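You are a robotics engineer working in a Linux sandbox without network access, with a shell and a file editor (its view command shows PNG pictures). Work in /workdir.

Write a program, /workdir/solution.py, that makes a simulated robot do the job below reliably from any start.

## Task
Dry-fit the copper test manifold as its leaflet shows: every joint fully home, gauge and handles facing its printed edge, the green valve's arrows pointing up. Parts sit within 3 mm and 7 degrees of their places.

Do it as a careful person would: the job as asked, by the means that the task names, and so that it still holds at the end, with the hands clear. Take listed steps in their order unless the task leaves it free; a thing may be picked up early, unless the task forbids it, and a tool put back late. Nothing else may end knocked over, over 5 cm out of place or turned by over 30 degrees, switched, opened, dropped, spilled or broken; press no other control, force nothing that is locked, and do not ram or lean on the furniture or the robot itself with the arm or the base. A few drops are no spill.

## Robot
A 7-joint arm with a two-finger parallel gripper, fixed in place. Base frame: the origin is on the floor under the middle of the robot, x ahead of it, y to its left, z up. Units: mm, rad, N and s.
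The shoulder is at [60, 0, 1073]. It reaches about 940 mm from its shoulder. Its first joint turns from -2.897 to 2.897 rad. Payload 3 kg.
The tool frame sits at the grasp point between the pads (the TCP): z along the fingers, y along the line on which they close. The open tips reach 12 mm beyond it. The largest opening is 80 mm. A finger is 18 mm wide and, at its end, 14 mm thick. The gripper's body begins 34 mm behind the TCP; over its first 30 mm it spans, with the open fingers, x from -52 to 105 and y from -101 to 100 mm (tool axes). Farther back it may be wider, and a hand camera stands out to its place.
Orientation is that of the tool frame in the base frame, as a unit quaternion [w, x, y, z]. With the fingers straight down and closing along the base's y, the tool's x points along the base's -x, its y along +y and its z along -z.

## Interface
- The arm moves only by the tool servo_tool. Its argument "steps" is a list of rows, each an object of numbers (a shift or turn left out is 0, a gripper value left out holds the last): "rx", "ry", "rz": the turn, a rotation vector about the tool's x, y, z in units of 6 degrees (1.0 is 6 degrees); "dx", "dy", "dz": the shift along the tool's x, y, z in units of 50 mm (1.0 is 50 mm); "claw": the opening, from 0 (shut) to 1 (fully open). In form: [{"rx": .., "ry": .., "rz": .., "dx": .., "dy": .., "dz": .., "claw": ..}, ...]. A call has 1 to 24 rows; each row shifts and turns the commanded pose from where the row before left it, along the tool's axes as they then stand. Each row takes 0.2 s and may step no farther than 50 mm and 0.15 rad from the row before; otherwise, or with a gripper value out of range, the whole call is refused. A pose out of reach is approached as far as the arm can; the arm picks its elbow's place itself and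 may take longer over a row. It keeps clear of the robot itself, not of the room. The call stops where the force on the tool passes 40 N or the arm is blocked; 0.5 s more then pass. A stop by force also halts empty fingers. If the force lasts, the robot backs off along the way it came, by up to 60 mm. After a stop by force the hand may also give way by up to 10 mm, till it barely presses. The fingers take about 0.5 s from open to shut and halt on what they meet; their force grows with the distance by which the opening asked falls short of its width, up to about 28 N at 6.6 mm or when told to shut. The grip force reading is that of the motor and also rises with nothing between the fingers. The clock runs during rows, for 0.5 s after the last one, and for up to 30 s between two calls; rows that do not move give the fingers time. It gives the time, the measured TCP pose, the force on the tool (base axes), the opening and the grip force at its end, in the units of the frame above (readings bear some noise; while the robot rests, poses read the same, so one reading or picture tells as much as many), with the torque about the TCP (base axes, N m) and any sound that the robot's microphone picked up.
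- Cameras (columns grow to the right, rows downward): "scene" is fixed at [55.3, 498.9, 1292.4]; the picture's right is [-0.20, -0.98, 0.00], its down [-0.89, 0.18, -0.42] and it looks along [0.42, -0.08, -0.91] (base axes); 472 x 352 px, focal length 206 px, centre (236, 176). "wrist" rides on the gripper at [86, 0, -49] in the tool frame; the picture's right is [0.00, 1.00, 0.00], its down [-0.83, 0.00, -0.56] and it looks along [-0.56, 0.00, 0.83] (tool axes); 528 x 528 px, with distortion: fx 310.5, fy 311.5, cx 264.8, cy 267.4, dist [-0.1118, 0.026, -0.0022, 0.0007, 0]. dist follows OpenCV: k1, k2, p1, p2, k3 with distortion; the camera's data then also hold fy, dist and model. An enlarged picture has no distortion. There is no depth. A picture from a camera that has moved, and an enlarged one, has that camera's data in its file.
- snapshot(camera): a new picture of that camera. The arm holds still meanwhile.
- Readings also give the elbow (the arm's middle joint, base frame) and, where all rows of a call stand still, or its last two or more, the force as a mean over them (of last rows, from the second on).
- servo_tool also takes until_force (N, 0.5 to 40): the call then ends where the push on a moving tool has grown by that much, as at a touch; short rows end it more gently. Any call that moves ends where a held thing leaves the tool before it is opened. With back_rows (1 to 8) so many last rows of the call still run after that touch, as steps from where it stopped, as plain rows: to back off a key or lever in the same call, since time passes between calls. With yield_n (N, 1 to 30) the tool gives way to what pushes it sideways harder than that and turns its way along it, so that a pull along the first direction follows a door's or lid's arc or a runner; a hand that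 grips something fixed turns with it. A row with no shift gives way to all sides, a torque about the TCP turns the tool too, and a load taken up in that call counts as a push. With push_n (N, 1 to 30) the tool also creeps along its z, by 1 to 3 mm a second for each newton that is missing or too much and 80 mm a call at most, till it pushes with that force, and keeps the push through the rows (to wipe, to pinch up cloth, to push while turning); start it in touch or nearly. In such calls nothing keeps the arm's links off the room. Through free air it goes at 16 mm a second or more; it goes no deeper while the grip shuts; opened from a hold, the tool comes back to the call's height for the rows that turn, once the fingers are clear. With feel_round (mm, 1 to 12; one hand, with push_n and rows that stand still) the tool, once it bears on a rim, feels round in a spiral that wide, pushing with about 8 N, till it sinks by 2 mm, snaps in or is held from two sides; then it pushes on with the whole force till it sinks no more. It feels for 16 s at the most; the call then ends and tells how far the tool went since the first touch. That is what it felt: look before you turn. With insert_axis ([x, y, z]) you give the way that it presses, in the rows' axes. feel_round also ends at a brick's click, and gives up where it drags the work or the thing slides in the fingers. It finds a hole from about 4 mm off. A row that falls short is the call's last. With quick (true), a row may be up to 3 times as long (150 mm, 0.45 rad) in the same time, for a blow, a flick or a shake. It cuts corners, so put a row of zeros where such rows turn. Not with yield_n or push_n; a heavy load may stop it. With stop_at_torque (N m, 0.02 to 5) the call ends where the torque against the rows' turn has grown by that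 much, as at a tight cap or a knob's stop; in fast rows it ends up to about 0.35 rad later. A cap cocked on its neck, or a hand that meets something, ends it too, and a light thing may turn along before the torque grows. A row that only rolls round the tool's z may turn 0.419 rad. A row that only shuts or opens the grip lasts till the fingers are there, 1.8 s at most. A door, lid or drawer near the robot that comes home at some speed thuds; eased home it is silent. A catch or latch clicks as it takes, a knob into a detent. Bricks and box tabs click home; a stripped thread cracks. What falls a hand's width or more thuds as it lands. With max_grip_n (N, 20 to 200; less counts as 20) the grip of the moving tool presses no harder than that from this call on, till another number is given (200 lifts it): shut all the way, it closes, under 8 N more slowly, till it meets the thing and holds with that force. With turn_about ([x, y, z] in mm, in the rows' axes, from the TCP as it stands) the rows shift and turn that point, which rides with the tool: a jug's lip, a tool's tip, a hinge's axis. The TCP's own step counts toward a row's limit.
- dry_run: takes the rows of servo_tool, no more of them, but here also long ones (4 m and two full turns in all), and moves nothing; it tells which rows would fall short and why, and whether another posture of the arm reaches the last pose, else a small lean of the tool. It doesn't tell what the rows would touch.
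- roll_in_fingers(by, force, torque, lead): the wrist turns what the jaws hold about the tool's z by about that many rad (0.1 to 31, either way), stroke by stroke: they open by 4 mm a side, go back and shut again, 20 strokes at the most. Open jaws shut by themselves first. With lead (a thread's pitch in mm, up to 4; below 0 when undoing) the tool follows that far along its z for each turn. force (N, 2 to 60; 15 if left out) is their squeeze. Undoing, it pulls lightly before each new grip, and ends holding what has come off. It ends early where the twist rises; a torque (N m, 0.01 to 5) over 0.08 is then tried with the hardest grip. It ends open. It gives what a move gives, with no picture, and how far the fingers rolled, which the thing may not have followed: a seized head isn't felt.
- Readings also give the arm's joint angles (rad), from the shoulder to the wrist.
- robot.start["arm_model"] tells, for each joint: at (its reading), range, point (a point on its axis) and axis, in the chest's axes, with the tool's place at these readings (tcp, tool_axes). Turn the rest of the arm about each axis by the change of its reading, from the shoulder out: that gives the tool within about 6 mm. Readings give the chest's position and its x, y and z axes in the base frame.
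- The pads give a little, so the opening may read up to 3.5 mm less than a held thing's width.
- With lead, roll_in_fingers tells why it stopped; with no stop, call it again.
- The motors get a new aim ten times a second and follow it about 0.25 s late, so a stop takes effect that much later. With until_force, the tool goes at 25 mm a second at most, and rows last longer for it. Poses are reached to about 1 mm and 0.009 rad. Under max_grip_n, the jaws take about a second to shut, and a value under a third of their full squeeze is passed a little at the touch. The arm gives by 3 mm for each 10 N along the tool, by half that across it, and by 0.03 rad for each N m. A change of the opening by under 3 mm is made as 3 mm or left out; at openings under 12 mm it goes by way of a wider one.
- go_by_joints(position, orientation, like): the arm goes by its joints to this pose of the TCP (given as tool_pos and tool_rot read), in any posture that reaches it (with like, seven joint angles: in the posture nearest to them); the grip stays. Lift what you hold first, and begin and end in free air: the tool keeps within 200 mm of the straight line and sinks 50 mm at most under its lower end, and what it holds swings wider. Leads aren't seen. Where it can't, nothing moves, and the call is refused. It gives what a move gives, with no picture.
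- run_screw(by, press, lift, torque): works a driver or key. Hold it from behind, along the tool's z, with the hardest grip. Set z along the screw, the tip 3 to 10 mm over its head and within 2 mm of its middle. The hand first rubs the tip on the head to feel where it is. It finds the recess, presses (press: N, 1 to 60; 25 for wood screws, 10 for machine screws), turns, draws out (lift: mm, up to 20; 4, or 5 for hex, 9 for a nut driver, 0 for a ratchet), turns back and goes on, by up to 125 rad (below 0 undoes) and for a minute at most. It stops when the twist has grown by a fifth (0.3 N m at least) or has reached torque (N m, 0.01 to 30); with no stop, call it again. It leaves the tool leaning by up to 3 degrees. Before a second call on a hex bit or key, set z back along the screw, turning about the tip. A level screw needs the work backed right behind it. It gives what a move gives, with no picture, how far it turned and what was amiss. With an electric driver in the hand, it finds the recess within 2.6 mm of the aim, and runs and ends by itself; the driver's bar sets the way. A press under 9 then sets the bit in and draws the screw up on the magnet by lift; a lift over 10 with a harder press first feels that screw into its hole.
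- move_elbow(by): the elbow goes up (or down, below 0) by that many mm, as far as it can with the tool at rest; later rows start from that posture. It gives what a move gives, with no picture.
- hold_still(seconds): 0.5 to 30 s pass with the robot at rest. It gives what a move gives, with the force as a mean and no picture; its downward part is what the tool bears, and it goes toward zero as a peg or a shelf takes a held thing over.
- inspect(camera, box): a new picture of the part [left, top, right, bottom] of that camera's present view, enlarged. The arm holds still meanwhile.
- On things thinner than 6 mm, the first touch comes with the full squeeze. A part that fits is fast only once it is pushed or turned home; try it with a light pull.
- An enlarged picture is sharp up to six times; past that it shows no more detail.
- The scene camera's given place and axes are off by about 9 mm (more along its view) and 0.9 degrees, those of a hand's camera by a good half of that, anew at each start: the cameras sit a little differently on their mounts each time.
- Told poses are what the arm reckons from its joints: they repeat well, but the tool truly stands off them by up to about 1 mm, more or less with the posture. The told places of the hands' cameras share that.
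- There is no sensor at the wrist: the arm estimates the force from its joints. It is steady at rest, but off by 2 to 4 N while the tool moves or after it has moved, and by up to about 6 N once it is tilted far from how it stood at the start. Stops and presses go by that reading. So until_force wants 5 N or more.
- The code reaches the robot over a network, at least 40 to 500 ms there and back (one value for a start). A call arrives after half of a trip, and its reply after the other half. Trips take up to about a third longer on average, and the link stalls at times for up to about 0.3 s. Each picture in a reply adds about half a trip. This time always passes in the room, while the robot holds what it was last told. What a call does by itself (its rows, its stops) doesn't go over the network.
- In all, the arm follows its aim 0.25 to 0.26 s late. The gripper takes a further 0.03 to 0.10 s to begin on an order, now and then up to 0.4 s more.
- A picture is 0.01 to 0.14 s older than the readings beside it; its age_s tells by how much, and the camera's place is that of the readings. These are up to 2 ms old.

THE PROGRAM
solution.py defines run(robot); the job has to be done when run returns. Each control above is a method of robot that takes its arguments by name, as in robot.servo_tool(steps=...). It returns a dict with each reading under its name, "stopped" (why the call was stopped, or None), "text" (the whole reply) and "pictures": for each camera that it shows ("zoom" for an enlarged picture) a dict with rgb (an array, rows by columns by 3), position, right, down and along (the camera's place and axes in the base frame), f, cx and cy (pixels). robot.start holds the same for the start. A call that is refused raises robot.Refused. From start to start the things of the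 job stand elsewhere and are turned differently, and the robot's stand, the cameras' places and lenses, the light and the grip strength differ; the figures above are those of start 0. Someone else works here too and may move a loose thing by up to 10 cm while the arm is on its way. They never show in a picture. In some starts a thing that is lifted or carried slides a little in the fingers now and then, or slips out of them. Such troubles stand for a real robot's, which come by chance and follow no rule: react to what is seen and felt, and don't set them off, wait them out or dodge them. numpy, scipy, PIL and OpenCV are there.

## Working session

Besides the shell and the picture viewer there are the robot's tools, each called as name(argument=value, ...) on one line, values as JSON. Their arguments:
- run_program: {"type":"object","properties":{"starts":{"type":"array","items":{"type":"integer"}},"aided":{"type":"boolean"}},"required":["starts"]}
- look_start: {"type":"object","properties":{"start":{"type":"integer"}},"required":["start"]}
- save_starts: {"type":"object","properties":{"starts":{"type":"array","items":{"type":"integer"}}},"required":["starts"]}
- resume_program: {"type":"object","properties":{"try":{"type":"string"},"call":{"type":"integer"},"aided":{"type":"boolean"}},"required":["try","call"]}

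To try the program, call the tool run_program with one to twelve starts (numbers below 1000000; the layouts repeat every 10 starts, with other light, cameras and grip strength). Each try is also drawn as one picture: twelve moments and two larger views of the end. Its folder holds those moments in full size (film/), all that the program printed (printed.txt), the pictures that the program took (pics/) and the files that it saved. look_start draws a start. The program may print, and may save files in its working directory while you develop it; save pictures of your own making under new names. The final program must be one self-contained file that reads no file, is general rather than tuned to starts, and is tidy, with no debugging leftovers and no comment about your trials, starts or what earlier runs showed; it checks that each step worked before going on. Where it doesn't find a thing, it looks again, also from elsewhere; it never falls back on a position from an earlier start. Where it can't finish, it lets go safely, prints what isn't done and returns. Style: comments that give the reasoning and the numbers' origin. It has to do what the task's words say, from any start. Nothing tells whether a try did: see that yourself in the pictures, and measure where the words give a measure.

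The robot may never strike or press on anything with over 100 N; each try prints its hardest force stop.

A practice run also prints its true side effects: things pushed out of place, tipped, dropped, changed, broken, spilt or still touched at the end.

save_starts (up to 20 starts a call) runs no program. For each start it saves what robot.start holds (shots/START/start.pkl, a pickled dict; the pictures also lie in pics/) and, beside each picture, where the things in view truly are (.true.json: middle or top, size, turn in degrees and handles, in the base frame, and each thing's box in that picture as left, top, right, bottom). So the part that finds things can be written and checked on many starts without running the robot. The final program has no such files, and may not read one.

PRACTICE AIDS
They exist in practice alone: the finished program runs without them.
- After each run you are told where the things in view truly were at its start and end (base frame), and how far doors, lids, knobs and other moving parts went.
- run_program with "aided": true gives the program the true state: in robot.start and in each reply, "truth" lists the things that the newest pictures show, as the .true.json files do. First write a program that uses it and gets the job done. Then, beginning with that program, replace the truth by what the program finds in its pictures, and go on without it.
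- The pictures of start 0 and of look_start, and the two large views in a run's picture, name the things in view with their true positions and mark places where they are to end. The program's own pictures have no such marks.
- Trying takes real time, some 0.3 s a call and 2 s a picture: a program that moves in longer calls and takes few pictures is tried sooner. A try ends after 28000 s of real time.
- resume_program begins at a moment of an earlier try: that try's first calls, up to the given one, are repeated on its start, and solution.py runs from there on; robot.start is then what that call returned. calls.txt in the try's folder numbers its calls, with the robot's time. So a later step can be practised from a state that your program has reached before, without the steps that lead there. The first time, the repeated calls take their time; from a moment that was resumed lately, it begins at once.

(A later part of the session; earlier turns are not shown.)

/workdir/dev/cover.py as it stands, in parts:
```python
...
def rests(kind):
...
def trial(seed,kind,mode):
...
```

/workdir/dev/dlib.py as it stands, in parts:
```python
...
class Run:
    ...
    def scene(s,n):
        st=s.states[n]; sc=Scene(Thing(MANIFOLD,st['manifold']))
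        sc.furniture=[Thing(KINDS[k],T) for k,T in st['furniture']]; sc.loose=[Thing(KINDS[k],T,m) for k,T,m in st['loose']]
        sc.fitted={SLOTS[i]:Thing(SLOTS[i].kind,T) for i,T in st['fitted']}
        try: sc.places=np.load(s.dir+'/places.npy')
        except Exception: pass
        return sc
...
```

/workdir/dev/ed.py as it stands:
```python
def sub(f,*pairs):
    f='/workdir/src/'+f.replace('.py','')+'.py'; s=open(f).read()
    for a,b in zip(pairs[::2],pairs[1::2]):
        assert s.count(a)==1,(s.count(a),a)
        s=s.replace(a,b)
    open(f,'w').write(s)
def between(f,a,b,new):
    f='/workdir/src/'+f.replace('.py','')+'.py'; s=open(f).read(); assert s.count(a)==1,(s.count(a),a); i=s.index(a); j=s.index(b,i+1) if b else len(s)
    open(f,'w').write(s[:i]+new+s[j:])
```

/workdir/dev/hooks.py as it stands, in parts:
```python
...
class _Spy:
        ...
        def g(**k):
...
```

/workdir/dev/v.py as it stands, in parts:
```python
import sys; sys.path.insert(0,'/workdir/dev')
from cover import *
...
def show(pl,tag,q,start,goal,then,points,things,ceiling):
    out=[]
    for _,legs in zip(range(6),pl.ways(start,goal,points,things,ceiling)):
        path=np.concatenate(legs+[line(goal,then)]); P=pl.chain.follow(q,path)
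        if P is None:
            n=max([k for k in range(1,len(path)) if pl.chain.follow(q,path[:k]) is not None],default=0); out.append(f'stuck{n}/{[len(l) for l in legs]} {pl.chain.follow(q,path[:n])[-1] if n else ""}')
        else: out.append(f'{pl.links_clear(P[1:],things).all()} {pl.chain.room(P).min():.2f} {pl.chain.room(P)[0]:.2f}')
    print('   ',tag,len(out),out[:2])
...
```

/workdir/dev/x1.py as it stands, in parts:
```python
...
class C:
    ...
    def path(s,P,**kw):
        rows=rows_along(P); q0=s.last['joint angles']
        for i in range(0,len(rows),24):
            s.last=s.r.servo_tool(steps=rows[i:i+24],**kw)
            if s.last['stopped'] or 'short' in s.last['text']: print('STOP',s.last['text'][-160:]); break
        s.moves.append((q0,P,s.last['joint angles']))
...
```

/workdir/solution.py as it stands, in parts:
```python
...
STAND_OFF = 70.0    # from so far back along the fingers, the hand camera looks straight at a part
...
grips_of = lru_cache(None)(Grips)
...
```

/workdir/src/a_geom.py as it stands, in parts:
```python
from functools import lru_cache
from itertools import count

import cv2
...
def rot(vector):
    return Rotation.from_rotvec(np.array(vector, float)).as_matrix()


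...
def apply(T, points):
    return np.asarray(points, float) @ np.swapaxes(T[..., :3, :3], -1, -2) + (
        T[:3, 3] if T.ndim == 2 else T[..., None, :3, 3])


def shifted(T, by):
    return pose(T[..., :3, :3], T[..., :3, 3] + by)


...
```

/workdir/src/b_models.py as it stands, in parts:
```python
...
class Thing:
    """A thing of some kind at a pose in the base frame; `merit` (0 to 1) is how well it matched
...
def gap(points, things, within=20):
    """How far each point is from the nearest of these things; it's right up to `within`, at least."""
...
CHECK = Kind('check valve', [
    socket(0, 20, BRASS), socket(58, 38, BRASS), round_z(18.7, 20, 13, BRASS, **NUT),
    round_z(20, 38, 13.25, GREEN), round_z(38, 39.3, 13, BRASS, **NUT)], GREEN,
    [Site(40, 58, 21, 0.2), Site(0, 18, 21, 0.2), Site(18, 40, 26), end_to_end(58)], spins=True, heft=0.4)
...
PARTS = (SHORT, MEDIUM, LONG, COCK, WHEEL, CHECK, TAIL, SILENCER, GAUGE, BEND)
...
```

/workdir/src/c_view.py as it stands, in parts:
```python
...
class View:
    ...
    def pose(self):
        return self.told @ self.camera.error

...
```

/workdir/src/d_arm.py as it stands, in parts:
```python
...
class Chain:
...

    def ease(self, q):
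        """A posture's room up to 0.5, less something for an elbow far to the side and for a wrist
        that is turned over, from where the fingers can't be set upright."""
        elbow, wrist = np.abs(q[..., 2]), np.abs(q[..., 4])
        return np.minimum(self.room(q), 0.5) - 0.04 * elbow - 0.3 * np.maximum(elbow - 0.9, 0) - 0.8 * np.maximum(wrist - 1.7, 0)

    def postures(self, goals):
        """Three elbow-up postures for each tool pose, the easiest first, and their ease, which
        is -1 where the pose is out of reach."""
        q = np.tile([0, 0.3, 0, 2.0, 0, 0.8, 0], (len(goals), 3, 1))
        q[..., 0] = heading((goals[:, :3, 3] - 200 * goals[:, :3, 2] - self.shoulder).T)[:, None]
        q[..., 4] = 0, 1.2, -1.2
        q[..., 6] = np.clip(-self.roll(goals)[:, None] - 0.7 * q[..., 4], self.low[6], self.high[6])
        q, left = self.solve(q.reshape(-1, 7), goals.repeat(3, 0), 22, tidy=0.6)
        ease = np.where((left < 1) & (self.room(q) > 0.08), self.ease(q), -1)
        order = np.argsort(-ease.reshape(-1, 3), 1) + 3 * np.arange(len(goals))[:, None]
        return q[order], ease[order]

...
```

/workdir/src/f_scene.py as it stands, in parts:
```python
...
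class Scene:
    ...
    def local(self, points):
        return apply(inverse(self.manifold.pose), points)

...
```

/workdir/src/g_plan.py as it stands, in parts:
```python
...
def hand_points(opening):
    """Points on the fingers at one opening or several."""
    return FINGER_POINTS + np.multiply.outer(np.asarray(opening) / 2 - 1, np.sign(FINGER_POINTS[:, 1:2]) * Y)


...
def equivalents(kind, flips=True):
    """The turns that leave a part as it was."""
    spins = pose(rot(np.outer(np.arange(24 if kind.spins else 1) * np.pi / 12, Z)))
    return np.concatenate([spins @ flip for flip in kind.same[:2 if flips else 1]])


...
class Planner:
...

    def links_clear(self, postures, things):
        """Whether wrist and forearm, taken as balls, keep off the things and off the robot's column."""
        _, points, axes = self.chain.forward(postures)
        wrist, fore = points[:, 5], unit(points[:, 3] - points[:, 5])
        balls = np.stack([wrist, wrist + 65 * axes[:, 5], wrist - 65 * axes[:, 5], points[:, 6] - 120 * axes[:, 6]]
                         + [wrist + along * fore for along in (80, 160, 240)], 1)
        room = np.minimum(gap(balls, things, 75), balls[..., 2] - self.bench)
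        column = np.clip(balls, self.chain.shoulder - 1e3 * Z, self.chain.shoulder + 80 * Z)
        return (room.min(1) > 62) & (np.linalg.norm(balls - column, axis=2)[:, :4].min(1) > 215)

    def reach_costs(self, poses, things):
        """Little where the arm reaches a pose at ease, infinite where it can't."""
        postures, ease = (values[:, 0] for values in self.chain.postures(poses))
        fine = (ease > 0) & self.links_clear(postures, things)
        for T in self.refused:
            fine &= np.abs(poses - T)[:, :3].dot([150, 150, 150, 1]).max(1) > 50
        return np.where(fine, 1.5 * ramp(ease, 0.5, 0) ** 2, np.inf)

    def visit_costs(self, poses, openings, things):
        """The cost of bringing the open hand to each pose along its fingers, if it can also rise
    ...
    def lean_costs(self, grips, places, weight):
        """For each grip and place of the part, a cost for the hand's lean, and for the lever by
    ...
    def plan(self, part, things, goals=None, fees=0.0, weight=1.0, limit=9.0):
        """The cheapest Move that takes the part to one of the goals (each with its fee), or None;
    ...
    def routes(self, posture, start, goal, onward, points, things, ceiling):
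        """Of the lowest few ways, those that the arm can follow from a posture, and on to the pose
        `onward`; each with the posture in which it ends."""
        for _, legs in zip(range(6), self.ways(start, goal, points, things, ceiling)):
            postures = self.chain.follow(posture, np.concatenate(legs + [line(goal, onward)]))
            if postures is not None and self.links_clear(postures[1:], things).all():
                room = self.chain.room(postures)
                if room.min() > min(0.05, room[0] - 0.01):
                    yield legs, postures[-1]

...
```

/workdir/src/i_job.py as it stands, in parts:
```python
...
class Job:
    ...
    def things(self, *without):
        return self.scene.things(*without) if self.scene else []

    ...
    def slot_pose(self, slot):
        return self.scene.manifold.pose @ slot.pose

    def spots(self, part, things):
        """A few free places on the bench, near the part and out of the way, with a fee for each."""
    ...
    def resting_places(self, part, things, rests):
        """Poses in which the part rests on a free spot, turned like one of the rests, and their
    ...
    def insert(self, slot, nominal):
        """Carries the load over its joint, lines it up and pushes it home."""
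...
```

```bash
cd /workdir; cat > dev/e1.py <<'EOF'
import sys; sys.path.insert(0,'/workdir/dev')
from ed import *
between('d_arm','    def ease(self','    def postures(self','''    def ease(self, q):
        """A posture's room up to 0.5, less something for an elbow far to the side, and for a wrist
        that is turned over or bent back past straight: from there the fingers can't be set upright."""
        elbow = np.abs(q[..., 2])
        wrist = np.maximum(np.abs(q[..., 4]) - 1.7, 0) + np.maximum(0.1 - q[..., 5], 0)
        return np.minimum(self.room(q), 0.5) - 0.04 * elbow - 0.3 * np.maximum(elbow - 0.9, 0) - 0.8 * wrist

''')
sub('g_plan','''    def links_clear(self, postures, things):
        """Whether wrist and forearm, taken as balls, keep off the things and off the robot's column."""''','''    def link_slack(self, postures, things):
        """The room to spare between the wrist and forearm, taken as balls of 62 mm, and the things
        or the robot's own column."""''',
'''(room.min(1) > 62) & (np.linalg.norm(balls - column, axis=2)[:, :4].min(1) > 215)''','''np.minimum(room.min(1) - 62, np.linalg.norm(balls - column, axis=2)[:, :4].min(1) - 215)''',
'(ease > 0) & self.links_clear(postures, things)','(ease > 0) & (self.link_slack(postures, things) > 6)',
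'gap(balls, things, 75)','gap(balls, things, 80)',
'''            if postures is not None and self.links_clear(postures[1:], things).all():
                room = self.chain.room(postures)
                if room.min() > min(0.05, room[0] - 0.01):
''','''            if postures is not None:
                room, slack = self.chain.room(postures), self.link_slack(postures, things)
                if room.min() > min(0.05, room[0] - 0.01) and slack.min() > min(0, slack[0] - 3):
''')
sub('a_geom','from itertools import count\n','')
EOF
python dev/e1.py; sed -i 's/pl.links_clear(P\[1:\],things).all()/pl.link_slack(P,things).min():.0f/' dev/v.py
cat > dev/w.py <<'EOF'
import sys; sys.path.insert(0,'/workdir/dev')
from cover import *
np.set_printoptions(precision=2,suppress=True,linewidth=200)
oa=Job.plan_aside
def pa(self,part,things,rests):
    t=time.time(); m=oa(self,part,things,rests)
    print('  aside from',self.scene.local(part.centre).round(),'axis',part.pose[:3,2].round(1),'rest',np.array(rests[0])[:,2].round(1),'->',m and (round(m.cost,1),self.scene.local(m.goal[:3,3]).round()),round(time.time()-t,1), [self.scene.local(p).round()[:2].tolist() for p,f in self.spots(part,things)])
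    return m
Job.plan_aside=pa
for a in sys.argv[1:]:
    seed,name,mode=a.split(':'); k=[k for k in PARTS if name in k.name][0]; print(seed,k.name,trial(int(seed),k,mode))
EOF
export OMP_NUM_THREADS=1 OPENBLAS_NUM_THREADS=1; (python dev/w.py 2:check:lie | head -16| cut -c1-230 > /tmp/c1.txt &); python dev/w.py 9:check:upside | head -14| cut -c1-230;  while pgrep -f dev/w.py >/dev/null; do sleep 1; done; cat /tmp/c1.txt
```

```text
  aside from [ 384. -235.   29.] axis [ 0.  0. -1.] rest [0. 0. 1.] -> None 0.0 [[130.0, -150.0], [40.0, -160.0], [-50.0, -160.0], [-450.0, -220.0], [-460.0, -130.0]]
  aside from [ 384. -235.   29.] axis [ 0.  0. -1.] rest [ 0.  0. -1.] -> (np.float64(0.4), array([ 130., -150.,   58.])) 0.3 [[130.0, -150.0], [40.0, -160.0], [-50.0, -160.0], [-450.0, -220.0], [-460.0, -130.0]]
  aside from [ 130. -150.   29.] axis [ 0.  0. -1.] rest [0. 0. 1.] -> None 0.0 [[130.0, -150.0], [40.0, -160.0], [-50.0, -160.0], [-450.0, -220.0], [-460.0, -130.0]]
  aside from [ 384. -235.   29.] axis [ 0.  0. -1.] rest [ 0. -1.  0.] -> (np.float64(3.3), array([  69., -160.,   13.])) 0.5 [[130.0, -150.0], [40.0, -160.0], [-50.0, -160.0], [-450.0, -220.0], [-460.0, -130.0]]
  aside from [  40. -160.   13.] axis [0. 1. 0.] rest [0. 0. 1.] -> None 0.1 [[40.0, -160.0], [-50.0, -160.0], [130.0, -150.0], [-450.0, -220.0], [-460.0, -130.0]]
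  aside from [ 130. -150.   29.] axis [ 0.  0. -1.] rest [0. 0. 1.] -> None 0.0 [[130.0, -150.0], [40.0, -160.0], [-50.0, -160.0], [-450.0, -220.0], [-460.0, -130.0]]
  aside from [ 130. -150.   29.] axis [ 0.  0. -1.] rest [ 0.  0. -1.] -> (np.float64(0.5), array([ 130., -150.,   58.])) 0.3 [[130.0, -150.0], [40.0, -160.0], [-50.0, -160.0], [-450.0, -220.0], [-460.0, -130.0]]
  aside from [ 130. -150.   29.] axis [ 0.  0. -1.] rest [0. 0. 1.] -> None 0.0 [[130.0, -150.0], [40.0, -160.0], [-50.0, -160.0], [-450.0, -220.0], [-460.0, -130.0]]
  aside from [ 130. -150.   29.] axis [ 0.  0. -1.] rest [ 0. -1.  0.] -> (np.float64(3.4), array([  69., -160.,   13.])) 0.6 [[130.0, -150.0], [40.0, -160.0], [-50.0, -160.0], [-450.0, -220.0], [-460.0, -130.0]]
  aside from [  40. -160.   13.] axis [0. 1. 0.] rest [0. 0. 1.] -> None 0.1 [[40.0, -160.0], [-50.0, -160.0], [130.0, -150.0], [-450.0, -220.0], [-460.0, -130.0]]
  aside from [ 130. -150.   29.] axis [ 0.  0. -1.] rest [0. 0. 1.] -> None 0.0 [[130.0, -150.0], [40.0, -160.0], [-50.0, -160.0], [-450.0, -220.0], [-460.0, -130.0]]
  aside from [ 130. -150.   29.] axis [ 0.  0. -1.] rest [ 0.  0. -1.] -> (np.float64(0.5), array([ 130., -150.,   58.])) 0.3 [[130.0, -150.0], [40.0, -160.0], [-50.0, -160.0], [-450.0, -220.0], [-460.0, -130.0]]
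  aside from [ 130. -150.   29.] axis [ 0.  0. -1.] rest [0. 0. 1.] -> None 0.0 [[130.0, -150.0], [40.0, -160.0], [-50.0, -160.0], [-450.0, -220.0], [-460.0, -130.0]]
  aside from [ 130. -150.   29.] axis [ 0.  0. -1.] rest [ 0. -1.  0.] -> (np.float64(3.4), array([  69., -160.,   13.])) 0.5 [[130.0, -150.0], [40.0, -160.0], [-50.0, -160.0], [-450.0, -220.0], [-460.0, -130.0]]
  aside from [ 208. -175.   13.] axis [-1.  -0.1  0. ] rest [0. 0. 1.] -> None 0.0 [[130.0, -150.0], [40.0, -160.0], [-60.0, -160.0], [-160.0, -160.0], [-550.0, -220.0]]
  aside from [ 208. -175.   13.] axis [-1.  -0.1  0. ] rest [-1.  -0.1  0. ] -> (np.float64(3.8), array([ 156., -163.,   13.])) 1.1 [[130.0, -150.0], [40.0, -160.0], [-60.0, -160.0], [-160.0, -160.0], [-550.0, -220.0]]
  aside from [ 130. -150.   13.] axis [0.4 0.9 0. ] rest [0. 0. 1.] -> None 0.0 [[130.0, -150.0], [40.0, -160.0], [-60.0, -160.0], [-160.0, -160.0], [-550.0, -220.0]]
  aside from [ 208. -175.   13.] axis [-1.  -0.1  0. ] rest [ 0. -1.  0.] -> (np.float64(3.8), array([ 155., -165.,   13.])) 1.8 [[130.0, -150.0], [40.0, -160.0], [-60.0, -160.0], [-160.0, -160.0], [-550.0, -220.0]]
  aside from [ 130. -150.   13.] axis [0.5 0.9 0. ] rest [0. 0. 1.] -> None 0.1 [[130.0, -150.0], [40.0, -160.0], [-60.0, -160.0], [-160.0, -160.0], [-550.0, -220.0]]
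  aside from [ 130. -150.   13.] axis [0.4 0.9 0. ] rest [0. 0. 1.] -> None 0.0 [[130.0, -150.0], [40.0, -160.0], [-60.0, -160.0], [-160.0, -160.0], [-550.0, -220.0]]
  aside from [ 130. -150.   13.] axis [0.4 0.9 0. ] rest [0.4 0.9 0. ] -> (np.float64(1.9), array([ 156., -163.,   13.])) 0.5 [[130.0, -150.0], [40.0, -160.0], [-60.0, -160.0], [-160.0, -160.0], [-550.0, -220.0]]
  aside from [ 130. -150.   13.] axis [0.4 0.9 0. ] rest [0. 0. 1.] -> None 0.0 [[130.0, -150.0], [40.0, -160.0], [-60.0, -160.0], [-160.0, -160.0], [-550.0, -220.0]]
  aside from [ 130. -150.   13.] axis [0.4 0.9 0. ] rest [ 0. -1.  0.] -> (np.float64(1.8), array([ 155., -165.,   13.])) 0.7 [[130.0, -150.0], [40.0, -160.0], [-60.0, -160.0], [-160.0, -160.0], [-550.0, -220.0]]
  aside from [ 130. -150.   13.] axis [0.5 0.9 0. ] rest [0. 0. 1.] -> None 0.0 [[130.0, -150.0], [40.0, -160.0], [-60.0, -160.0], [-160.0, -160.0], [-550.0, -220.0]]
  aside from [ 130. -150.   13.] axis [0.4 0.9 0. ] rest [0. 0. 1.] -> None 0.1 [[130.0, -150.0], [40.0, -160.0], [-60.0, -160.0], [-160.0, -160.0], [-550.0, -220.0]]
  aside from [ 130. -150.   13.] axis [0.4 0.9 0. ] rest [0.4 0.9 0. ] -> (np.float64(1.9), array([ 156., -163.,   13.])) 0.5 [[130.0, -150.0], [40.0, -160.0], [-60.0, -160.0], [-160.0, -160.0], [-550.0, -220.0]]
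  aside from [ 130. -150.   13.] axis [0.4 0.9 0. ] rest [0. 0. 1.] -> None 0.1 [[130.0, -150.0], [40.0, -160.0], [-60.0, -160.0], [-160.0, -160.0], [-550.0, -220.0]]
  aside from [ 130. -150.   13.] axis [0.4 0.9 0. ] rest [ 0. -1.  0.] -> (np.float64(1.8), array([ 155., -165.,   13.])) 1.1 [[130.0, -150.0], [40.0, -160.0], [-60.0, -160.0], [-160.0, -160.0], [-550.0, -220.0]]
  aside from [ 130. -150.   13.] axis [0.5 0.9 0. ] rest [0. 0. 1.] -> None 0.1 [[130.0, -150.0], [40.0, -160.0], [-60.0, -160.0], [-160.0, -160.0], [-550.0, -220.0]]
  aside from [ 130. -150.   13.] axis [0.5 0.9 0. ] rest [0. 0. 1.] -> None 0.1 [[130.0, -150.0], [40.0, -160.0], [-60.0, -160.0], [-160.0, -160.0], [-550.0, -220.0]]
```

```bash
cd /workdir; cat > dev/w.py <<'EOF'
import sys; sys.path.insert(0,'/workdir/dev')
from cover import *
np.set_printoptions(precision=2,suppress=True,linewidth=200)
class Stop(Exception): pass
n=[0]
def pm(self,part,slot,things,look_ahead=True):
    pl=self.planner; kind=part.kind; g=grips_of(kind); sc=self.scene
    print('robot',sc.local(pl.chain.shoulder).round(),'grips',len(g.poses),kind.spins)
    goals=self.slot_pose(slot)@equivalents(kind,flips=False)
    cg=pl.lean_costs(g,goals,1.0)
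    for spot in [(130,-150),(40,-160),(-50,-160),(-160,-160)]:
      for ang in range(0,360,30):
        R=rot(Z*np.radians(ang))@rot(Y*np.pi/2); p=apply(sc.manifold.pose,(*spot,13)); p[2]=sc.bench+13
        P=Thing(kind,pose(R,p-R@kind.shape.centre)); t=time.time()
        m=pl.plan(P,things,goals); print(spot,ang,m and round(m.cost,1),round(time.time()-t,1),end=' | ')
      print()
    raise Stop
Job.plan_move=pm
for a in sys.argv[1:]:
    seed,name,mode=a.split(':'); k=[k for k in PARTS if name in k.name][0]
    try: print(seed,k.name,trial(int(seed),k,mode))
    except Stop: pass
EOF
export OMP_NUM_THREADS=1 OPENBLAS_NUM_THREADS=1; (timeout 300 python dev/w.py 2:check:lie > /tmp/c1.txt &); timeout 300 python dev/w.py 8:check:upside;  while pgrep -f dev/w.py >/dev/null; do sleep 1; done; cat /tmp/c1.txt; grep -n "CHECK = " -A12 src/b_models.py
```

```text
robot [ 120. -550.  343.] grips 1642 True
(130, -150) 0 None 5.2 | (130, -150) 30 None 5.8 | (130, -150) 60 None 6.1 | (130, -150) 90 None 5.7 | (130, -150) 120 4.8 1.2 | (130, -150) 150 None 5.0 | (130, -150) 180 None 5.1 | (130, -150) 210 None 6.2 | (130, -150) 240 None 6.2 | (130, -150) 270 None 5.4 | (130, -150) 300 None 5.9 | (130, -150) 330 None 4.6 | 
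(40, -160) 0 None 6.7 | (40, -160) 30 None 6.9 | (40, -160) 60 None 7.0 | (40, -160) 90 None 6.5 | (40, -160) 120 4.7 1.4 | (40, -160) 150 6.1 5.6 | (40, -160) 180 None 6.4 | (40, -160) 210 None 7.3 | (40, -160) 240 5.2 2.1 | (40, -160) 270 4.9 1.5 | (40, -160) 300 None 6.5 | (40, -160) 330 None 7.2 | 
(-50, -160) 0 None 3.1 | (-50, -160) 30 None 3.9 | (-50, -160) 60 None 5.5 | (-50, -160) 90 None 4.7 | (-50, -160) 120 4.7 0.7 | (-50, -160) 150 4.7 1.0 | (-50, -160) 180 None 3.5 | (-50, -160) 210 None 3.6 | (-50, -160) 240 None 5.9 | (-50, -160) 270 4.9 0.6 | (-50, -160) 300 None 4.8 | (-50, -160) 330 None 5.1 | 
(-160, -160) 0 None 4.3 | (-160, -160) 30 None 5.0 | (-160, -160) 60 None 5.1 | (-160, -160) 90 None 6.2 | (-160, -160) 120 None 5.4 | (-160, -160) 150 None 4.8 | (-160, -160) 180 5.7 1.2 | (-160, -160) 210 None 5.0 | (-160, -160) 240 None 5.0 | (-160, -160) 270 None 5.6 | (-160, -160) 300 None 5.2 | (-160, -160) 330 None 4.5 | 
robot [  20. -500.  344.] grips 1642 True
(130, -150) 0 None 3.8 | (130, -150) 30 None 4.8 | (130, -150) 60 None 5.1 | (130, -150) 90 None 5.2 | (130, -150) 120 None 5.8 | (130, -150) 150 None 4.4 | (130, -150) 180 None 4.5 | (130, -150) 210 None 5.4 | (130, -150) 240 None 5.6 | (130, -150) 270 None 5.2 | (130, -150) 300 None 5.8 | (130, -150) 330 None 4.4 | 
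(40, -160) 0 None 5.5 | (40, -160) 30 None 5.9 | (40, -160) 60 None 6.0 | (40, -160) 90 None 5.5 | (40, -160) 120 None 5.9 | (40, -160) 150 None 6.2 | (40, -160) 180 None 6.0 | (40, -160) 210 None 6.1 | (40, -160) 240 5.2 0.6 | (40, -160) 270 5.1 1.0 | (40, -160) 300 None 5.8 | (40, -160) 330 None 6.1 | 
(-50, -160) 0 None 3.1 | (-50, -160) 30 None 3.3 | (-50, -160) 60 None 4.8 | (-50, -160) 90 None 4.1 | (-50, -160) 120 5.0 0.7 | (-50, -160) 150 None 4.9 | (-50, -160) 180 None 3.2 | (-50, -160) 210 None 3.3 | (-50, -160) 240 None 5.5 | (-50, -160) 270 5.1 0.6 | (-50, -160) 300 None 4.6 | (-50, -160) 330 None 4.6 | 
(-160, -160) 0 None 4.7 | (-160, -160) 30 None 5.1 | (-160, -160) 60 5.3 0.5 | (-160, -160) 90 4.8 0.9 | (-160, -160) 120 4.8 0.9 | (-160, -160) 150 5.5 1.3 | (-160, -160) 180 None 4.9 | (-160, -160) 210 None 5.3 | (-160, -160) 240 None 5.2 | (-160, -160) 270 None 5.0 | (-160, -160) 300 None 4.3 | (-160, -160) 330 None 3.6 | 
127:CHECK = Kind('check valve', [
128-    socket(0, 20, BRASS), socket(58, 38, BRASS), round_z(18.7, 20, 13, BRASS, **NUT),
129-    round_z(20, 38, 13.25, GREEN), round_z(38, 39.3, 13, BRASS, **NUT)], GREEN,
130-    [Site(40, 58, 21, 0.2), Site(0, 18, 21, 0.2), Site(18, 40, 26), end_to_end(58)], spins=True, heft=0.4)
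131-TAIL = Kind('hose tail', [
132-    round_z(0, 21, 7.9, BRASS, rims=[(0, 7.9)]), round_z(21, 31, 10.8, BRASS, **NUT),
133-    round_z(31, 50, 5.4, BRASS, rims=[(1, 4.7), (1, 3.0)])], BRASS,
134-    [Site(21, 31, 22), Site(31, 50, 11, 0.5), Site(0, 21, 16, 0.8), end_to_end(50)], spins=True)
135-SILENCER = Kind('silencer', [
136-    socket(0, 18, BRASS), round_z(18, 25, 11.8, BRASS, **NUT),
137-    round_z(25, 50.5, 11, TAN, r1=7, rims=[(1, 6.7)])], BRASS,
138-    [Site(18, 25, 24), Site(0, 18, 21, 0.8), end_to_end(51)], spins=True)
139-GAUGE = Kind('gauge', [
```

```bash
cd /workdir; cat > dev/w.py <<'EOF'
import sys; sys.path.insert(0,'/workdir/dev')
from cover import *
np.set_printoptions(precision=2,suppress=True,linewidth=220)
class Stop(Exception): pass
def pm(self,part,slot,things,look_ahead=True):
    pl=self.planner; kind=part.kind; g=grips_of(kind); sc=self.scene
    goals=self.slot_pose(slot)@equivalents(kind,flips=False)
    cg=pl.lean_costs(g,goals,1.0)
    R=rot(Z*np.radians(90))@rot(Y*np.pi/2); p=apply(sc.manifold.pose,(40,-160,13)); p[2]=sc.bench+13
    P=Thing(kind,pose(R,p-R@kind.shape.centre)); src=P.pose@equivalents(kind); cs=pl.lean_costs(g,src,.5)
    ok=np.flatnonzero(np.isfinite(cs.min(1))&np.isfinite(cg.min(1))); print(len(ok),'grips',src.shape,np.isfinite(cs[ok]).sum(),np.isfinite(cg[ok]).sum())
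    tot=g.costs+cs.min(1)+cg.min(1); seen=set()
    for i in ok[np.argsort(tot[ok])]:
        key=tuple(g.poses[i][:3,[0,2]].round(1).ravel())+(g.widths[i],)
        if key in seen: continue
        seen.add(key)
        a=cs[i]+pl.visit_costs(src@g.poses[i],np.full(len(src),g.openings[i]),things); T=goals@g.poses[i]
        b=pl.visit_costs(T,np.full(len(goals),g.openings[i]),things); r=pl.reach_costs(T,things); e=pl.chain.postures(T)[1][:,0]
        print(round(tot[i],1),g.widths[i],'x',g.poses[i][:3,0],'z',g.poses[i][:3,2],'p',g.poses[i][:3,3],'src',np.sort(a)[:2],'goal',np.isfinite(b).sum(),b.min().round(1),'reach',np.isfinite(r).sum(),'ease',(e>0).sum(),'slack',(pl.slack(T,hand_points(g.openings[i]),things)>0).sum())
        if len(seen)>14: break
    raise Stop
Job.plan_move=pm
try: trial(2,CHECK,'lie')
except Stop: pass
EOF
export OMP_NUM_THREADS=1 OPENBLAS_NUM_THREADS=1; timeout 300 python dev/w.py; grep -n "^PALM" -A9 src/b_models.py
```

```text
973 grips (24, 4, 4) 3776 23352
1.6 26.0 x [ 0.    0.71 -0.71] z [ 0.   -0.71 -0.71] p [ 0.  3. 29.] src [inf inf] goal 0 inf reach 11 ease 16 slack 0
1.9 26.0 x [ 0.    0.56 -0.83] z [ 0.   -0.83 -0.56] p [ 0.  3. 29.] src [inf inf] goal 0 inf reach 9 ease 16 slack 1
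2.4 21.0 x [ 0.    0.71 -0.71] z [ 0.   -0.71 -0.71] p [ 0.  3. 57.] src [inf inf] goal 1 1.6 reach 10 ease 15 slack 7
2.4 26.0 x [ 0.    0.38 -0.92] z [ 0.   -0.92 -0.38] p [ 0.  3. 29.] src [inf inf] goal 0 inf reach 8 ease 15 slack 1
2.4 26.0 x [-0.    0.38  0.92] z [ 0.    0.92 -0.38] p [ 0. -3. 29.] src [inf inf] goal 0 inf reach 12 ease 19 slack 1
2.6 21.0 x [ 0.    0.56 -0.83] z [ 0.   -0.83 -0.56] p [ 0.  3. 57.] src [inf inf] goal 0 inf reach 11 ease 15 slack 4
3.0 21.0 x [ 0.    0.38 -0.92] z [ 0.   -0.92 -0.38] p [0. 3. 5.] src [1.76  inf] goal 0 inf reach 3 ease 15 slack 1
3.0 21.0 x [-0.    0.38  0.92] z [ 0.    0.92 -0.38] p [ 0. -3.  5.] src [inf inf] goal 0 inf reach 6 ease 19 slack 1
3.1 26.0 x [-0.    0.2   0.98] z [ 0.    0.98 -0.2 ] p [ 0. -3. 29.] src [inf inf] goal 0 inf reach 6 ease 19 slack 1
3.1 26.0 x [ 0.    0.2  -0.98] z [ 0.   -0.98 -0.2 ] p [ 0.  3. 29.] src [1.35  inf] goal 0 inf reach 3 ease 14 slack 1
3.5 21.0 x [ 0.    0.2  -0.98] z [ 0.   -0.98 -0.2 ] p [ 0.  3. 53.] src [inf inf] goal 0 inf reach 4 ease 14 slack 2
3.5 21.0 x [-0.    0.2   0.98] z [ 0.    0.98 -0.2 ] p [ 0. -3. 53.] src [inf inf] goal 0 inf reach 6 ease 18 slack 2
3.9 26.0 x [-0.  0.  1.] z [ 0.  1. -0.] p [ 0.  0. 29.] src [1.91  inf] goal 0 inf reach 3 ease 18 slack 1
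3.9 26.0 x [ 0. -0. -1.] z [ 0. -1.  0.] p [ 0.  0. 29.] src [1.9 inf] goal 0 inf reach 2 ease 12 slack 0
4.4 21.0 x [-0.  0.  1.] z [ 0.  1. -0.] p [ 0.  0. 53.] src [2.16  inf] goal 0 inf reach 3 ease 18 slack 1
213:PALM = [Box((-22, -103, -55), (22, 110, -34), ANY), Box((-32, -103, -105), (32, 110, -55), ANY),
214-        Box((-52, -26, -100), (-30, 26, -42), ANY), Box((68, -19, -76), (106, 19, -34), ANY),
215-        Box((20, -9, -105), (80, 9, -55), ANY), round_z(-210, -105, 46, ANY),
216-        Box((-30, -90, -170), (30, 0, -105), ANY)]
```

```bash
cd /workdir; cat > dev/w.py <<'EOF'
import sys; sys.path.insert(0,'/workdir/dev')
from cover import *
np.set_printoptions(precision=2,suppress=True,linewidth=220)
class Stop(Exception): pass
def pm(self,part,slot,things,look_ahead=True):
    pl=self.planner; kind=part.kind; g=grips_of(kind); sc=self.scene
    print([(t.kind.name,sc.local(t.centre).round().tolist(),(2*t.kind.shape.half).round().tolist()) for t in sc.furniture])
    goals=self.slot_pose(slot)@equivalents(kind,flips=False)
    G=pose(np.column_stack([[0,.7071,-.7071],np.cross([0,-.7071,-.7071],[0,.7071,-.7071]),[0,-.7071,-.7071]]),(0,3,57))
    def rep(T):
        for t in T:
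            out=[]
            for back,up in ((0,0),(1,0),(0,1),(1,1)):
                m=shifted(t@pose(p=-back*STAND_OFF*Z),up*LIFT*Z); s=[pl.slack(m[None],hand_points(34),[x])[0] for x in things]; out.append(f'{min(s):.0f} {things[np.argmin(s)].kind.name[:7]}')
            q,e=pl.chain.postures(np.array([t,t@pose(p=-STAND_OFF*Z)])); 
            print('from',(-sc.manifold.pose[:3,:3].T@t[:3,2]).round(1)[:2],out,e[:,0],pl.link_slack(q[:,0],things).round())
    rep(goals@G)
    for ang in (60,90,120):
        R=rot(Z*np.radians(ang))@rot(Y*np.pi/2); p=apply(sc.manifold.pose,(40,-160,13)); p[2]=sc.bench+13
        for sh in (3,5.6,8.2):
            G[1,3]=sh; T=pose(R,p-R@kind.shape.centre)@equivalents(kind,False)@G; rep(T[[T[:,2,2].argmin()]])
    raise Stop
Job.plan_move=pm
try: trial(2,CHECK,'lie')
except Stop: pass
EOF
export OMP_NUM_THREADS=1 OPENBLAS_NUM_THREADS=1; timeout 300 python dev/w.py
```

```text
[('pipe board', [-361.0, -49.0, 17.0], [165.0, 250.0, 34.0]), ('fittings board', [327.0, -71.0, 17.0], [170.0, 270.0, 34.0]), ('leaflet', [-31.0, 268.0, 133.0], [420.0, 152.0, 260.0])]
from [0.  0.7] ['0 long ri', '9 leaflet', '16 long ri', '10 leaflet'] [0.5 0.5] [-13.  37.]
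from [-0.2  0.7] ['6 wheel v', '9 leaflet', '19 leaflet', '10 leaflet'] [0.42 0.41] [-13.  37.]
from [-0.4  0.6] ['2 wheel v', '10 leaflet', '24 long ri', '12 leaflet'] [0.3  0.28] [-7. 37.]
from [-0.5  0.5] ['2 wheel v', '10 leaflet', '14 wheel v', '11 leaflet'] [0.18 0.16] [19. 37.]
from [-0.6  0.4] ['1 wheel v', '11 leaflet', '10 wheel v', '16 leaflet'] [-1. -1.] [52. 37.]
from [-0.7  0.2] ['-10 wheel v', '10 ball co', '3 wheel v', '27 wheel v'] [-1. -1.] [91. 79.]
from [-0.7  0. ] ['-10 wheel v', '10 ball co', '2 wheel v', '30 wheel v'] [-1. -1.] [132. 133.]
from [-0.7 -0.2] ['-11 wheel v', '9 wheel v', '2 wheel v', '27 wheel v'] [-1. -1.] [166. 173.]
from [-0.6 -0.4] ['-7 wheel v', '10 wheel v', '-4 wheel v', '27 wheel v'] [ 0.33 -1.  ] [ 39. 121.]
from [-0.5 -0.5] ['-6 wheel v', '12 wheel v', '-4 wheel v', '27 wheel v'] [-0.53 -1.  ] [36. 81.]
from [-0.4 -0.6] ['-6 wheel v', '22 wheel v', '7 wheel v', '34 wheel v'] [-1. -1.] [118.  63.]
from [-0.2 -0.7] ['6 wheel v', '34 wheel v', '10 wheel v', '41 wheel v'] [-1. -1.] [65. 81.]
from [-0.  -0.7] ['1 long ri', '34 long ri', '16 long ri', '45 wheel v'] [-0.3  -0.38] [101.  60.]
from [ 0.2 -0.7] ['-6 long ri', '23 long ri', '10 long ri', '45 long ri'] [-0.42 -0.14] [132.  86.]
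from [ 0.4 -0.6] ['-7 long ri', '18 long ri', '10 long ri', '45 long ri'] [0.17 0.23] [126.  65.]
from [ 0.5 -0.5] ['-7 long ri', '13 long ri', '10 long ri', '42 long ri'] [0.48 0.41] [114.  72.]
from [ 0.6 -0.4] ['-9 long ri', '6 long ri', '4 long ri', '22 long ri'] [0.5 0.5] [126. 107.]
from [ 0.7 -0.2] ['-9 long ri', '10 ball co', '-9 long ri', '22 long ri'] [0.5 0.5] [156. 157.]
from [ 0.7 -0. ] ['-10 long ri', '10 ball co', '-10 long ri', '24 long ri'] [0.5 0.5] [194. 211.]
from [0.7 0.2] ['-9 long ri', '10 ball co', '-9 long ri', '22 long ri'] [0.5 0.5] [85. 72.]
from [0.6 0.4] ['-9 long ri', '6 long ri', '4 long ri', '18 leaflet'] [0.5 0.5] [47. 37.]
from [0.5 0.5] ['-7 long ri', '10 leaflet', '10 long ri', '14 leaflet'] [0.5 0.5] [15. 37.]
from [0.4 0.6] ['-8 long ri', '10 leaflet', '10 long ri', '11 leaflet'] [0.5 0.5] [-10.  37.]
from [0.2 0.7] ['-6 long ri', '9 leaflet', '10 long ri', '9 leaflet'] [0.5 0.5] [-13.  37.]
from [-0.6  0.4] ['-8 wheel v', '-11 wheel v', '-6 wheel v', '-7 wheel v'] [0.5 0.5] [-24.   4.]
from [-0.6  0.4] ['-8 wheel v', '-11 wheel v', '-7 wheel v', '-7 wheel v'] [0.5 0.5] [-22.   7.]
from [-0.6  0.4] ['-8 wheel v', '-11 wheel v', '-7 wheel v', '-7 wheel v'] [0.5 0.5] [-40.   9.]
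from [-0.7  0. ] ['1 manifol', '-7 wheel v', '-7 wheel v', '-7 wheel v'] [0.46 0.44] [14. 38.]
from [-0.7  0. ] ['1 wheel v', '-7 wheel v', '-7 wheel v', '-7 wheel v'] [0.45 0.44] [17. 38.]
from [-0.7  0. ] ['-1 wheel v', '-7 wheel v', '-7 wheel v', '-7 wheel v'] [0.45 0.43] [20. 38.]
from [-0.6 -0.4] ['1 manifol', '38 manifol', '15 wheel v', '49 manifol'] [0.24 0.2 ] [ 13. -11.]
from [-0.6 -0.4] ['4 manifol', '40 manifol', '15 wheel v', '50 manifol'] [0.24 0.19] [ 13. -12.]
from [-0.6 -0.4] ['6 manifol', '42 manifol', '15 wheel v', '51 manifol'] [0.24 0.19] [ 12. -13.]
```

```bash
cd /workdir; sed -n 90,216p src/b_models.py; ls view/ | head -30
```

```text
def riser(name, length):
    tube = round_z(0, length, 7.95, COPPER, rims=[(0, 7.95), (1, 7.95), (0, 7.0), (1, 7.0)])
    sites = [Site(max(length - 45, length / 2 - 10), length, 16)]
    sites += [Site(length / 2 - 15, length - 30, 16, 0.3)] if length > 100 else []
    sites += [end_to_end(length)] if length < 70 else []
    return Kind(name, [tube], COPPER, sites, spins=True, twin=Y)


def arch(degrees):
    """Points on the middle line of the return bend."""
    turn = np.radians(degrees)
    return np.stack([37.5 * np.cos(turn), 0 * turn, 18.9 + 37.5 * np.sin(turn)], -1)


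def handwheel():
    """The middle line of the red wheel's rim, which has six lobes."""
    turn = np.linspace(0, 2 * np.pi, 85)
    radius = 19.2 + 2.0 * np.cos(6 * turn) + 0.8 * np.cos(12 * turn)
    return np.column_stack([radius * np.cos(turn), 0 * turn - 55.5, 28 + radius * np.sin(turn)])


SHORT, MEDIUM, LONG = riser('short riser', 50), riser('medium riser', 75), riser('long riser', 147)
COCK = Kind('ball cock', [
    socket(0, 20, GREY), socket(60, 40, GREY), round_z(19.2, 40.8, 14, GREY),
    round_y(-13, -23, 6, GREY, 30, rims=[]), Box((-6.4, -31.9, 9), (6.4, -22.1, 51), BLUE, r=2.9)], BLUE,
    [Site(42, 60, 21, 0.2), Site(18, 42, 28), Site((0, -9, 18), (0, -9, 42), 46, 0.6, across=Y), end_to_end(60)],
    twin=Y, heft=0.5)
WHEEL = Kind('wheel valve', [
    socket(0, 20, BRASS, 10.2, chamfered=False), socket(56, 36, BRASS, 10.2, chamfered=False),
    round_y(12, 8, 10, BRASS, 28, **NUT), round_y(8, -13, 14, BRASS, 28, rims=[]),
    round_y(-13, -21.4, 14.6, BRASS, 28, rims=[(1, 14.6)]), round_y(-21, -24.5, 13, BRASS, 28, **NUT),
    round_y(-24, -30, 8.4, BRASS, 28, rims=[]), round_y(-30, -41, 9.7, BRASS, 28, **NUT),
    round_y(-41, -47, 3.5, BRASS, 28, **NUT), round_y(-46.5, -51, 6.6, RED, 28, rims=[(0, 6.6)]),
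    round_y(-51, -56, 16, ANY, 28, **NUT), Tube(handwheel(), 4.4, RED)], RED,
    [Site(44, 56, 21), Site((0, 6, 28), (0, -20, 28), 28.5, 0.2), end_to_end(56)]
    + [Site(*handwheel()[[i - 5, i + 5]], 9, 1.2, across=Y) for i in range(0, 84, 7)], twin=Y, heft=1.0, slouch=0.05)
CHECK = Kind('check valve', [
    socket(0, 20, BRASS), socket(58, 38, BRASS), round_z(18.7, 20, 13, BRASS, **NUT),
    round_z(20, 38, 13.25, GREEN), round_z(38, 39.3, 13, BRASS, **NUT)], GREEN,
    [Site(40, 58, 21, 0.2), Site(0, 18, 21, 0.2), Site(18, 40, 26), end_to_end(58)], spins=True, heft=0.4)
TAIL = Kind('hose tail', [
    round_z(0, 21, 7.9, BRASS, rims=[(0, 7.9)]), round_z(21, 31, 10.8, BRASS, **NUT),
    round_z(31, 50, 5.4, BRASS, rims=[(1, 4.7), (1, 3.0)])], BRASS,
    [Site(21, 31, 22), Site(31, 50, 11, 0.5), Site(0, 21, 16, 0.8), end_to_end(50)], spins=True)
SILENCER = Kind('silencer', [
    socket(0, 18, BRASS), round_z(18, 25, 11.8, BRASS, **NUT),
    round_z(25, 50.5, 11, TAN, r1=7, rims=[(1, 6.7)])], BRASS,
    [Site(18, 25, 24), Site(0, 18, 21, 0.8), end_to_end(51)], spins=True)
GAUGE = Kind('gauge', [
    socket(0, 18, BRASS), round_z(18, 25, 11.8, BRASS, **NUT), round_z(25, 31, 7, BRASS, **NUT),
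    round_y(-10, 10.2, 24.9, BLACK, 54.8), round_y(10, 10.3, 24.5, DARK, 54.8, **NUT),
    round_y(-11.5, -10, 24.5, LIGHT, 54.8, rims=[(0, 23.4)], sides=False)], BLACK,
    [Site(48, 72, 22, across=Y), Site((0, -10, 55), (0, 10, 55), 50, 0.4), Site(0, 18, 21, 1.0)], heft=0.5, back=Y)
BEND = Kind('return bend', [Tube(arch(np.linspace(0, 180, 48)), 8.25, COPPER)] + [
    round_z(0, 17.3, 10.1, COPPER, x, rims=[(0.02, 10.1), (1, 10.1), (0, 8.1)], bore=8.1) for x in (-37.5, 37.5)], COPPER,
            [Site(arch(t - 12), arch(t + 12), 16.5, cost) for t, cost in ((90, 0), (50, 0.8), (15, 1.0))]
            + [Site((37.5, 0, 0), (37.5, 0, 19), 20, 1.0)], twin=Z)

# The manifold's frame lies on the bench under the middle socket: x runs from the capped end,
# and the printed edge is at -y.
SOCKETS = (-150.0, -75.0, 0.0, 75.0, 150.0)
MANIFOLD = Kind('manifold', [
    Box((-199.9, -44.8, -0.5), (199.9, 44.8, 17.8), GREY),
    Cone((-185, 0, 31), (0, 0, 31), 8.3, 8.3, COPPER, rims=[]),
    Cone((75, 0, 31), (150, 0, 31), 8.3, 8.3, COPPER, rims=[]),
    Cone((-202, 0, 31), (-184, 0, 31), 10, 10, BRASS, **NUT)]
    + [socket(59.6, 28, COPPER, 10, x, chamfered=False) for x in SOCKETS]
    + [Cone((x - 18.5, 0, 31), (x + 18.5, 0, 31), 9.8, 9.8, COPPER, rims=[]) for x in SOCKETS[:2]]
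    + [Box((x - 7, -y, 18), (x + 7, y, z), ANY, sides=False)
       for x in (-112.5, -37.5, 112.5) for y, z in ((10, 42), (27, 24))]
    + [round_z(18, 21.5, 4.3, ANY, x, y, rims=[(0.3, 4.3)], sides=False)
       for x in (-188, 188) for y in (-33, 33)], COPPER)


def pegs(*places):
    return [round_z(18, 34, 7, TAN, x, y, rims=[(1, 7)]) for x, y in places]


PIPE_BOARD = Kind('pipe board', [Box((-82.5, -125, 0), (82.5, 125, 18), WOOD)] + pegs((-37.5, -90), (37.5, -90))
                  + [round_z(18, 33.5, 12, BLACK, x, y, rims=[(1, 12)], bore=8.5)
                     for x in (-55, 0, 55) for y in (-25, 35, 95)], WOOD)
FITTINGS_BOARD = Kind('fittings board', [Box((-85, -135, 0), (85, 135, 18), WOOD)] + pegs(
    (-39.5, 99), (45, 100), (-44, 30.5), (41, 35), (-45, -84), (40, -94.5)), WOOD)
# An A3 sheet that leans back by 30 degrees.
LEAFLET = Kind('leaflet', [Box((-210, 0, 5), (210, 3, 303), PAPER, pose(rot(-X * np.pi / 6)))], PAPER)
PARTS = (SHORT, MEDIUM, LONG, COCK, WHEEL, CHECK, TAIL, SILENCER, GAUGE, BEND)


class Slot:
    """A place in the assembly. It stands on other slots, or on a socket given by its number."""

    def __init__(self, kind, *on):
        self.kind, self.below = kind, [slot for slot in on if isinstance(slot, Slot)]
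        self.columns = [slot.columns[0] for slot in self.below] or list(on)
        # The sockets' mouths are 60 mm above the bench.
        self.foot = max([slot.foot + slot.kind.height for slot in self.below], default=60) - JOINT
        along = np.array([SOCKETS[column - 1] for column in self.columns])
        self.pose, self.joints = pose(p=(along.mean(), 0, self.foot)), along - along.mean()
        self.name = f"the {kind.name} over socket {' and '.join(map(str, self.columns))}"


def leaflet_steps():
    """The slots in the leaflet's order. Within a step the low parts come first, so that the hand
    doesn't have to work beside a tall one."""
    r1, r5, r2, r3, r4 = Slot(SHORT, 1), Slot(SHORT, 5), Slot(MEDIUM, 2), Slot(MEDIUM, 3), Slot(LONG, 4)
    v1, v5, v2, v3 = Slot(COCK, r1), Slot(COCK, r5), Slot(WHEEL, r2), Slot(CHECK, r3)
    s1, s5, tail, s3 = Slot(SHORT, v1), Slot(SHORT, v5), Slot(TAIL, v2), Slot(SHORT, v3)
    return [r1, r5, r2, r3, r4, v1, v5, v2, v3, s1, s5, tail, s3,
            Slot(SILENCER, s5), Slot(GAUGE, s1), Slot(BEND, s3, r4)]


SLOTS = leaflet_steps()


def fingers(opening, pad=0.0):
    """The two fingers in the tool's frame, in slices, since they spread toward the palm."""
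    return [Box((-x - pad, side * (opening / 2 - pad), z0 - pad), (x + pad, side * (opening / 2 + y + pad), z1 + pad), ANY)
            for side in (1, -1)
            for x, y, z0, z1 in ((9, 14.5, -10, 12), (10.5, 20, -20, -10), (10.5, 26.5, -36, -20))]


# The rest of the hand in the tool's frame: palm, motor box, camera, its bracket, wrist flange.
PALM = [Box((-22, -103, -55), (22, 110, -34), ANY), Box((-32, -103, -105), (32, 110, -55), ANY),
        Box((-52, -26, -100), (-30, 26, -42), ANY), Box((68, -19, -76), (106, 19, -34), ANY),
        Box((20, -9, -105), (80, 9, -55), ANY), round_z(-210, -105, 46, ANY),
        Box((-30, -90, -170), (30, 0, -105), ANY)]
a.png
b.png
m.png
scenes0.png
scenes1.png
scenes2.png
```

```bash
cd /workdir; cat > dev/w.py <<'EOF'
import sys; sys.path.insert(0,'/workdir/dev')
from cover import *
np.set_printoptions(precision=2,suppress=True,linewidth=220)
class Stop(Exception): pass
def pm(self,part,slot,things,look_ahead=True):
    pl=self.planner; kind=part.kind; g=grips_of(kind); sc=self.scene
    goals,fees=self.resting_places(part,things,[kind.standing])
    print(goals[0],fees[:6],part.pose,sc.bench)
    cs=pl.lean_costs(g,part.pose@equivalents(kind),.5); cg=pl.lean_costs(g,goals,.5)
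    ok=np.flatnonzero(np.isfinite(cs.min(1))&np.isfinite(cg.min(1))); print(len(ok),np.isfinite(cs.min(1)).sum(),np.isfinite(cg.min(1)).sum())
    for i in ok[:400:20]: print(g.widths[i],g.poses[i][:3,0],g.poses[i][:3,2],g.poses[i][:3,3],cs[i].min(),cg[i].min())
    t=time.time(); m=pl.plan(part,things,goals,fees,weight=.5); print(m and m.cost,time.time()-t)
    raise Stop
Job.plan_move=pm
try: trial(2,CHECK,'lie')
except Stop: pass
EOF
export OMP_NUM_THREADS=1 OPENBLAS_NUM_THREADS=1; timeout 300 python dev/w.py; sed -n 1,60p src/b_models.py
```

```text
[[   1.      0.      0.    410.04]
 [   0.      1.      0.   -110.18]
 [   0.      0.      1.    729.42]
 [   0.      0.      0.      1.  ]] [0.   0.24 0.42 0.53 1.06 0.  ] [[   0.07    0.     -1.    414.48]
 [  -1.      0.     -0.07 -185.64]
 [   0.      1.      0.    742.67]
 [   0.      0.      0.      1.  ]] 729.420049313532
28 1184 143
21.0 [-0.    0.38  0.92] [ 0.    0.92 -0.38] [ 0. -3. 57.] 0.44047856934923496 1.0879805935308728
21.0 [ 0.    0.71 -0.71] [ 0.   -0.71 -0.71] [ 0.  3. 61.] 0.8998734610704096 0.48558774678469663
None 0.0398712158203125


# ----------------------------------------------------------------------------- models
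# Sizes were measured on the things themselves, in pictures rectified to a millimetre grid.
# A part's frame has its origin at the foot of its axis, z up as it is fitted, and its handle
# or face toward -y.

GREY, COPPER, BRASS, BLUE, RED, GREEN, BLACK, WOOD, TAN, PAPER, LIGHT, DARK, ANY = range(13)
JOINT = 18.0        # how deep every pipe goes into its socket


def round_z(z0, z1, r, colour, x=0.0, y=0.0, r1=None, **more):
    return Cone((x, y, z0), (x, y, z1), r, r if r1 is None else r1, colour, **more)


def round_y(y0, y1, r, colour, z, **more):
    return Cone((0, y0, z), (0, y1, z), r, r, colour, **more)


def socket(mouth, floor, colour, r=10.5, x=0.0, chamfered=True):
    """A socket shows two circles at its mouth: the outside, and the 16 mm bore or its chamfer."""
    rims = [(0.015, r - 0.1), (0, 9.2)] if chamfered else [(0, r), (0, 8.1)]
    return round_z(mouth, floor, r, colour, x, rims=rims, bore=8.1)


NUT = dict(rims=[], sides=False)    # a hexagon's outline depends on how it's turned


class Site:
    """A stretch of a part, from a to b, that the pads can close on, `width` apart: along `across`,
    or from any side if that is None. `cost` ranks it against the part's other sites."""

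    def __init__(self, a, b, width, cost=0.0, across=None):
        self.a, self.b = (Z * end if np.isscalar(end) else np.array(end, float) for end in (a, b))
        self.width, self.cost, self.across = width, cost, across


class Kind:
    """One kind of thing. `mark` is the colour to seek it by; `spins` says that a turn about its
    axis makes no difference; `twin` is the half turn after which it looks and works the same.
    `heft` is its weight against the wheel valve's, and `back` the side to lay it on."""

    def __init__(self, name, solids, mark, sites=(), spins=False, twin=None, heft=0.15, back=-Y, slouch=0.0):
        self.name, self.shape, self.mark, self.sites, self.spins = name, Shape(solids), mark, sites, spins
        self.heft, self.balance = heft, np.vstack([s.surface(3) for s in solids]).mean(0)
        self.height = self.shape.skin(3)[:, 2].max()
        self.same = [np.eye(4)] + ([] if twin is None else [self.flip(twin)])
        self.standing = rot(X * slouch)     # how it stands on a flat top
        self.lying = rot(np.cross(Z, back) * np.pi / 2) @ rot(np.outer(range(4 if spins else 1), Z) * np.pi / 2)
        self.probes = spread_out(self.shape.skin(5), 48)    # they stand in for it in quick checks

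    def flip(self, axis):
        middle = Z * self.height / 2
        return pose(rot(np.pi * axis), middle - rot(np.pi * axis) @ middle)


class Thing:
    """A thing of some kind at a pose in the base frame; `merit` (0 to 1) is how well it matched
    the pictures in which it was found."""
```

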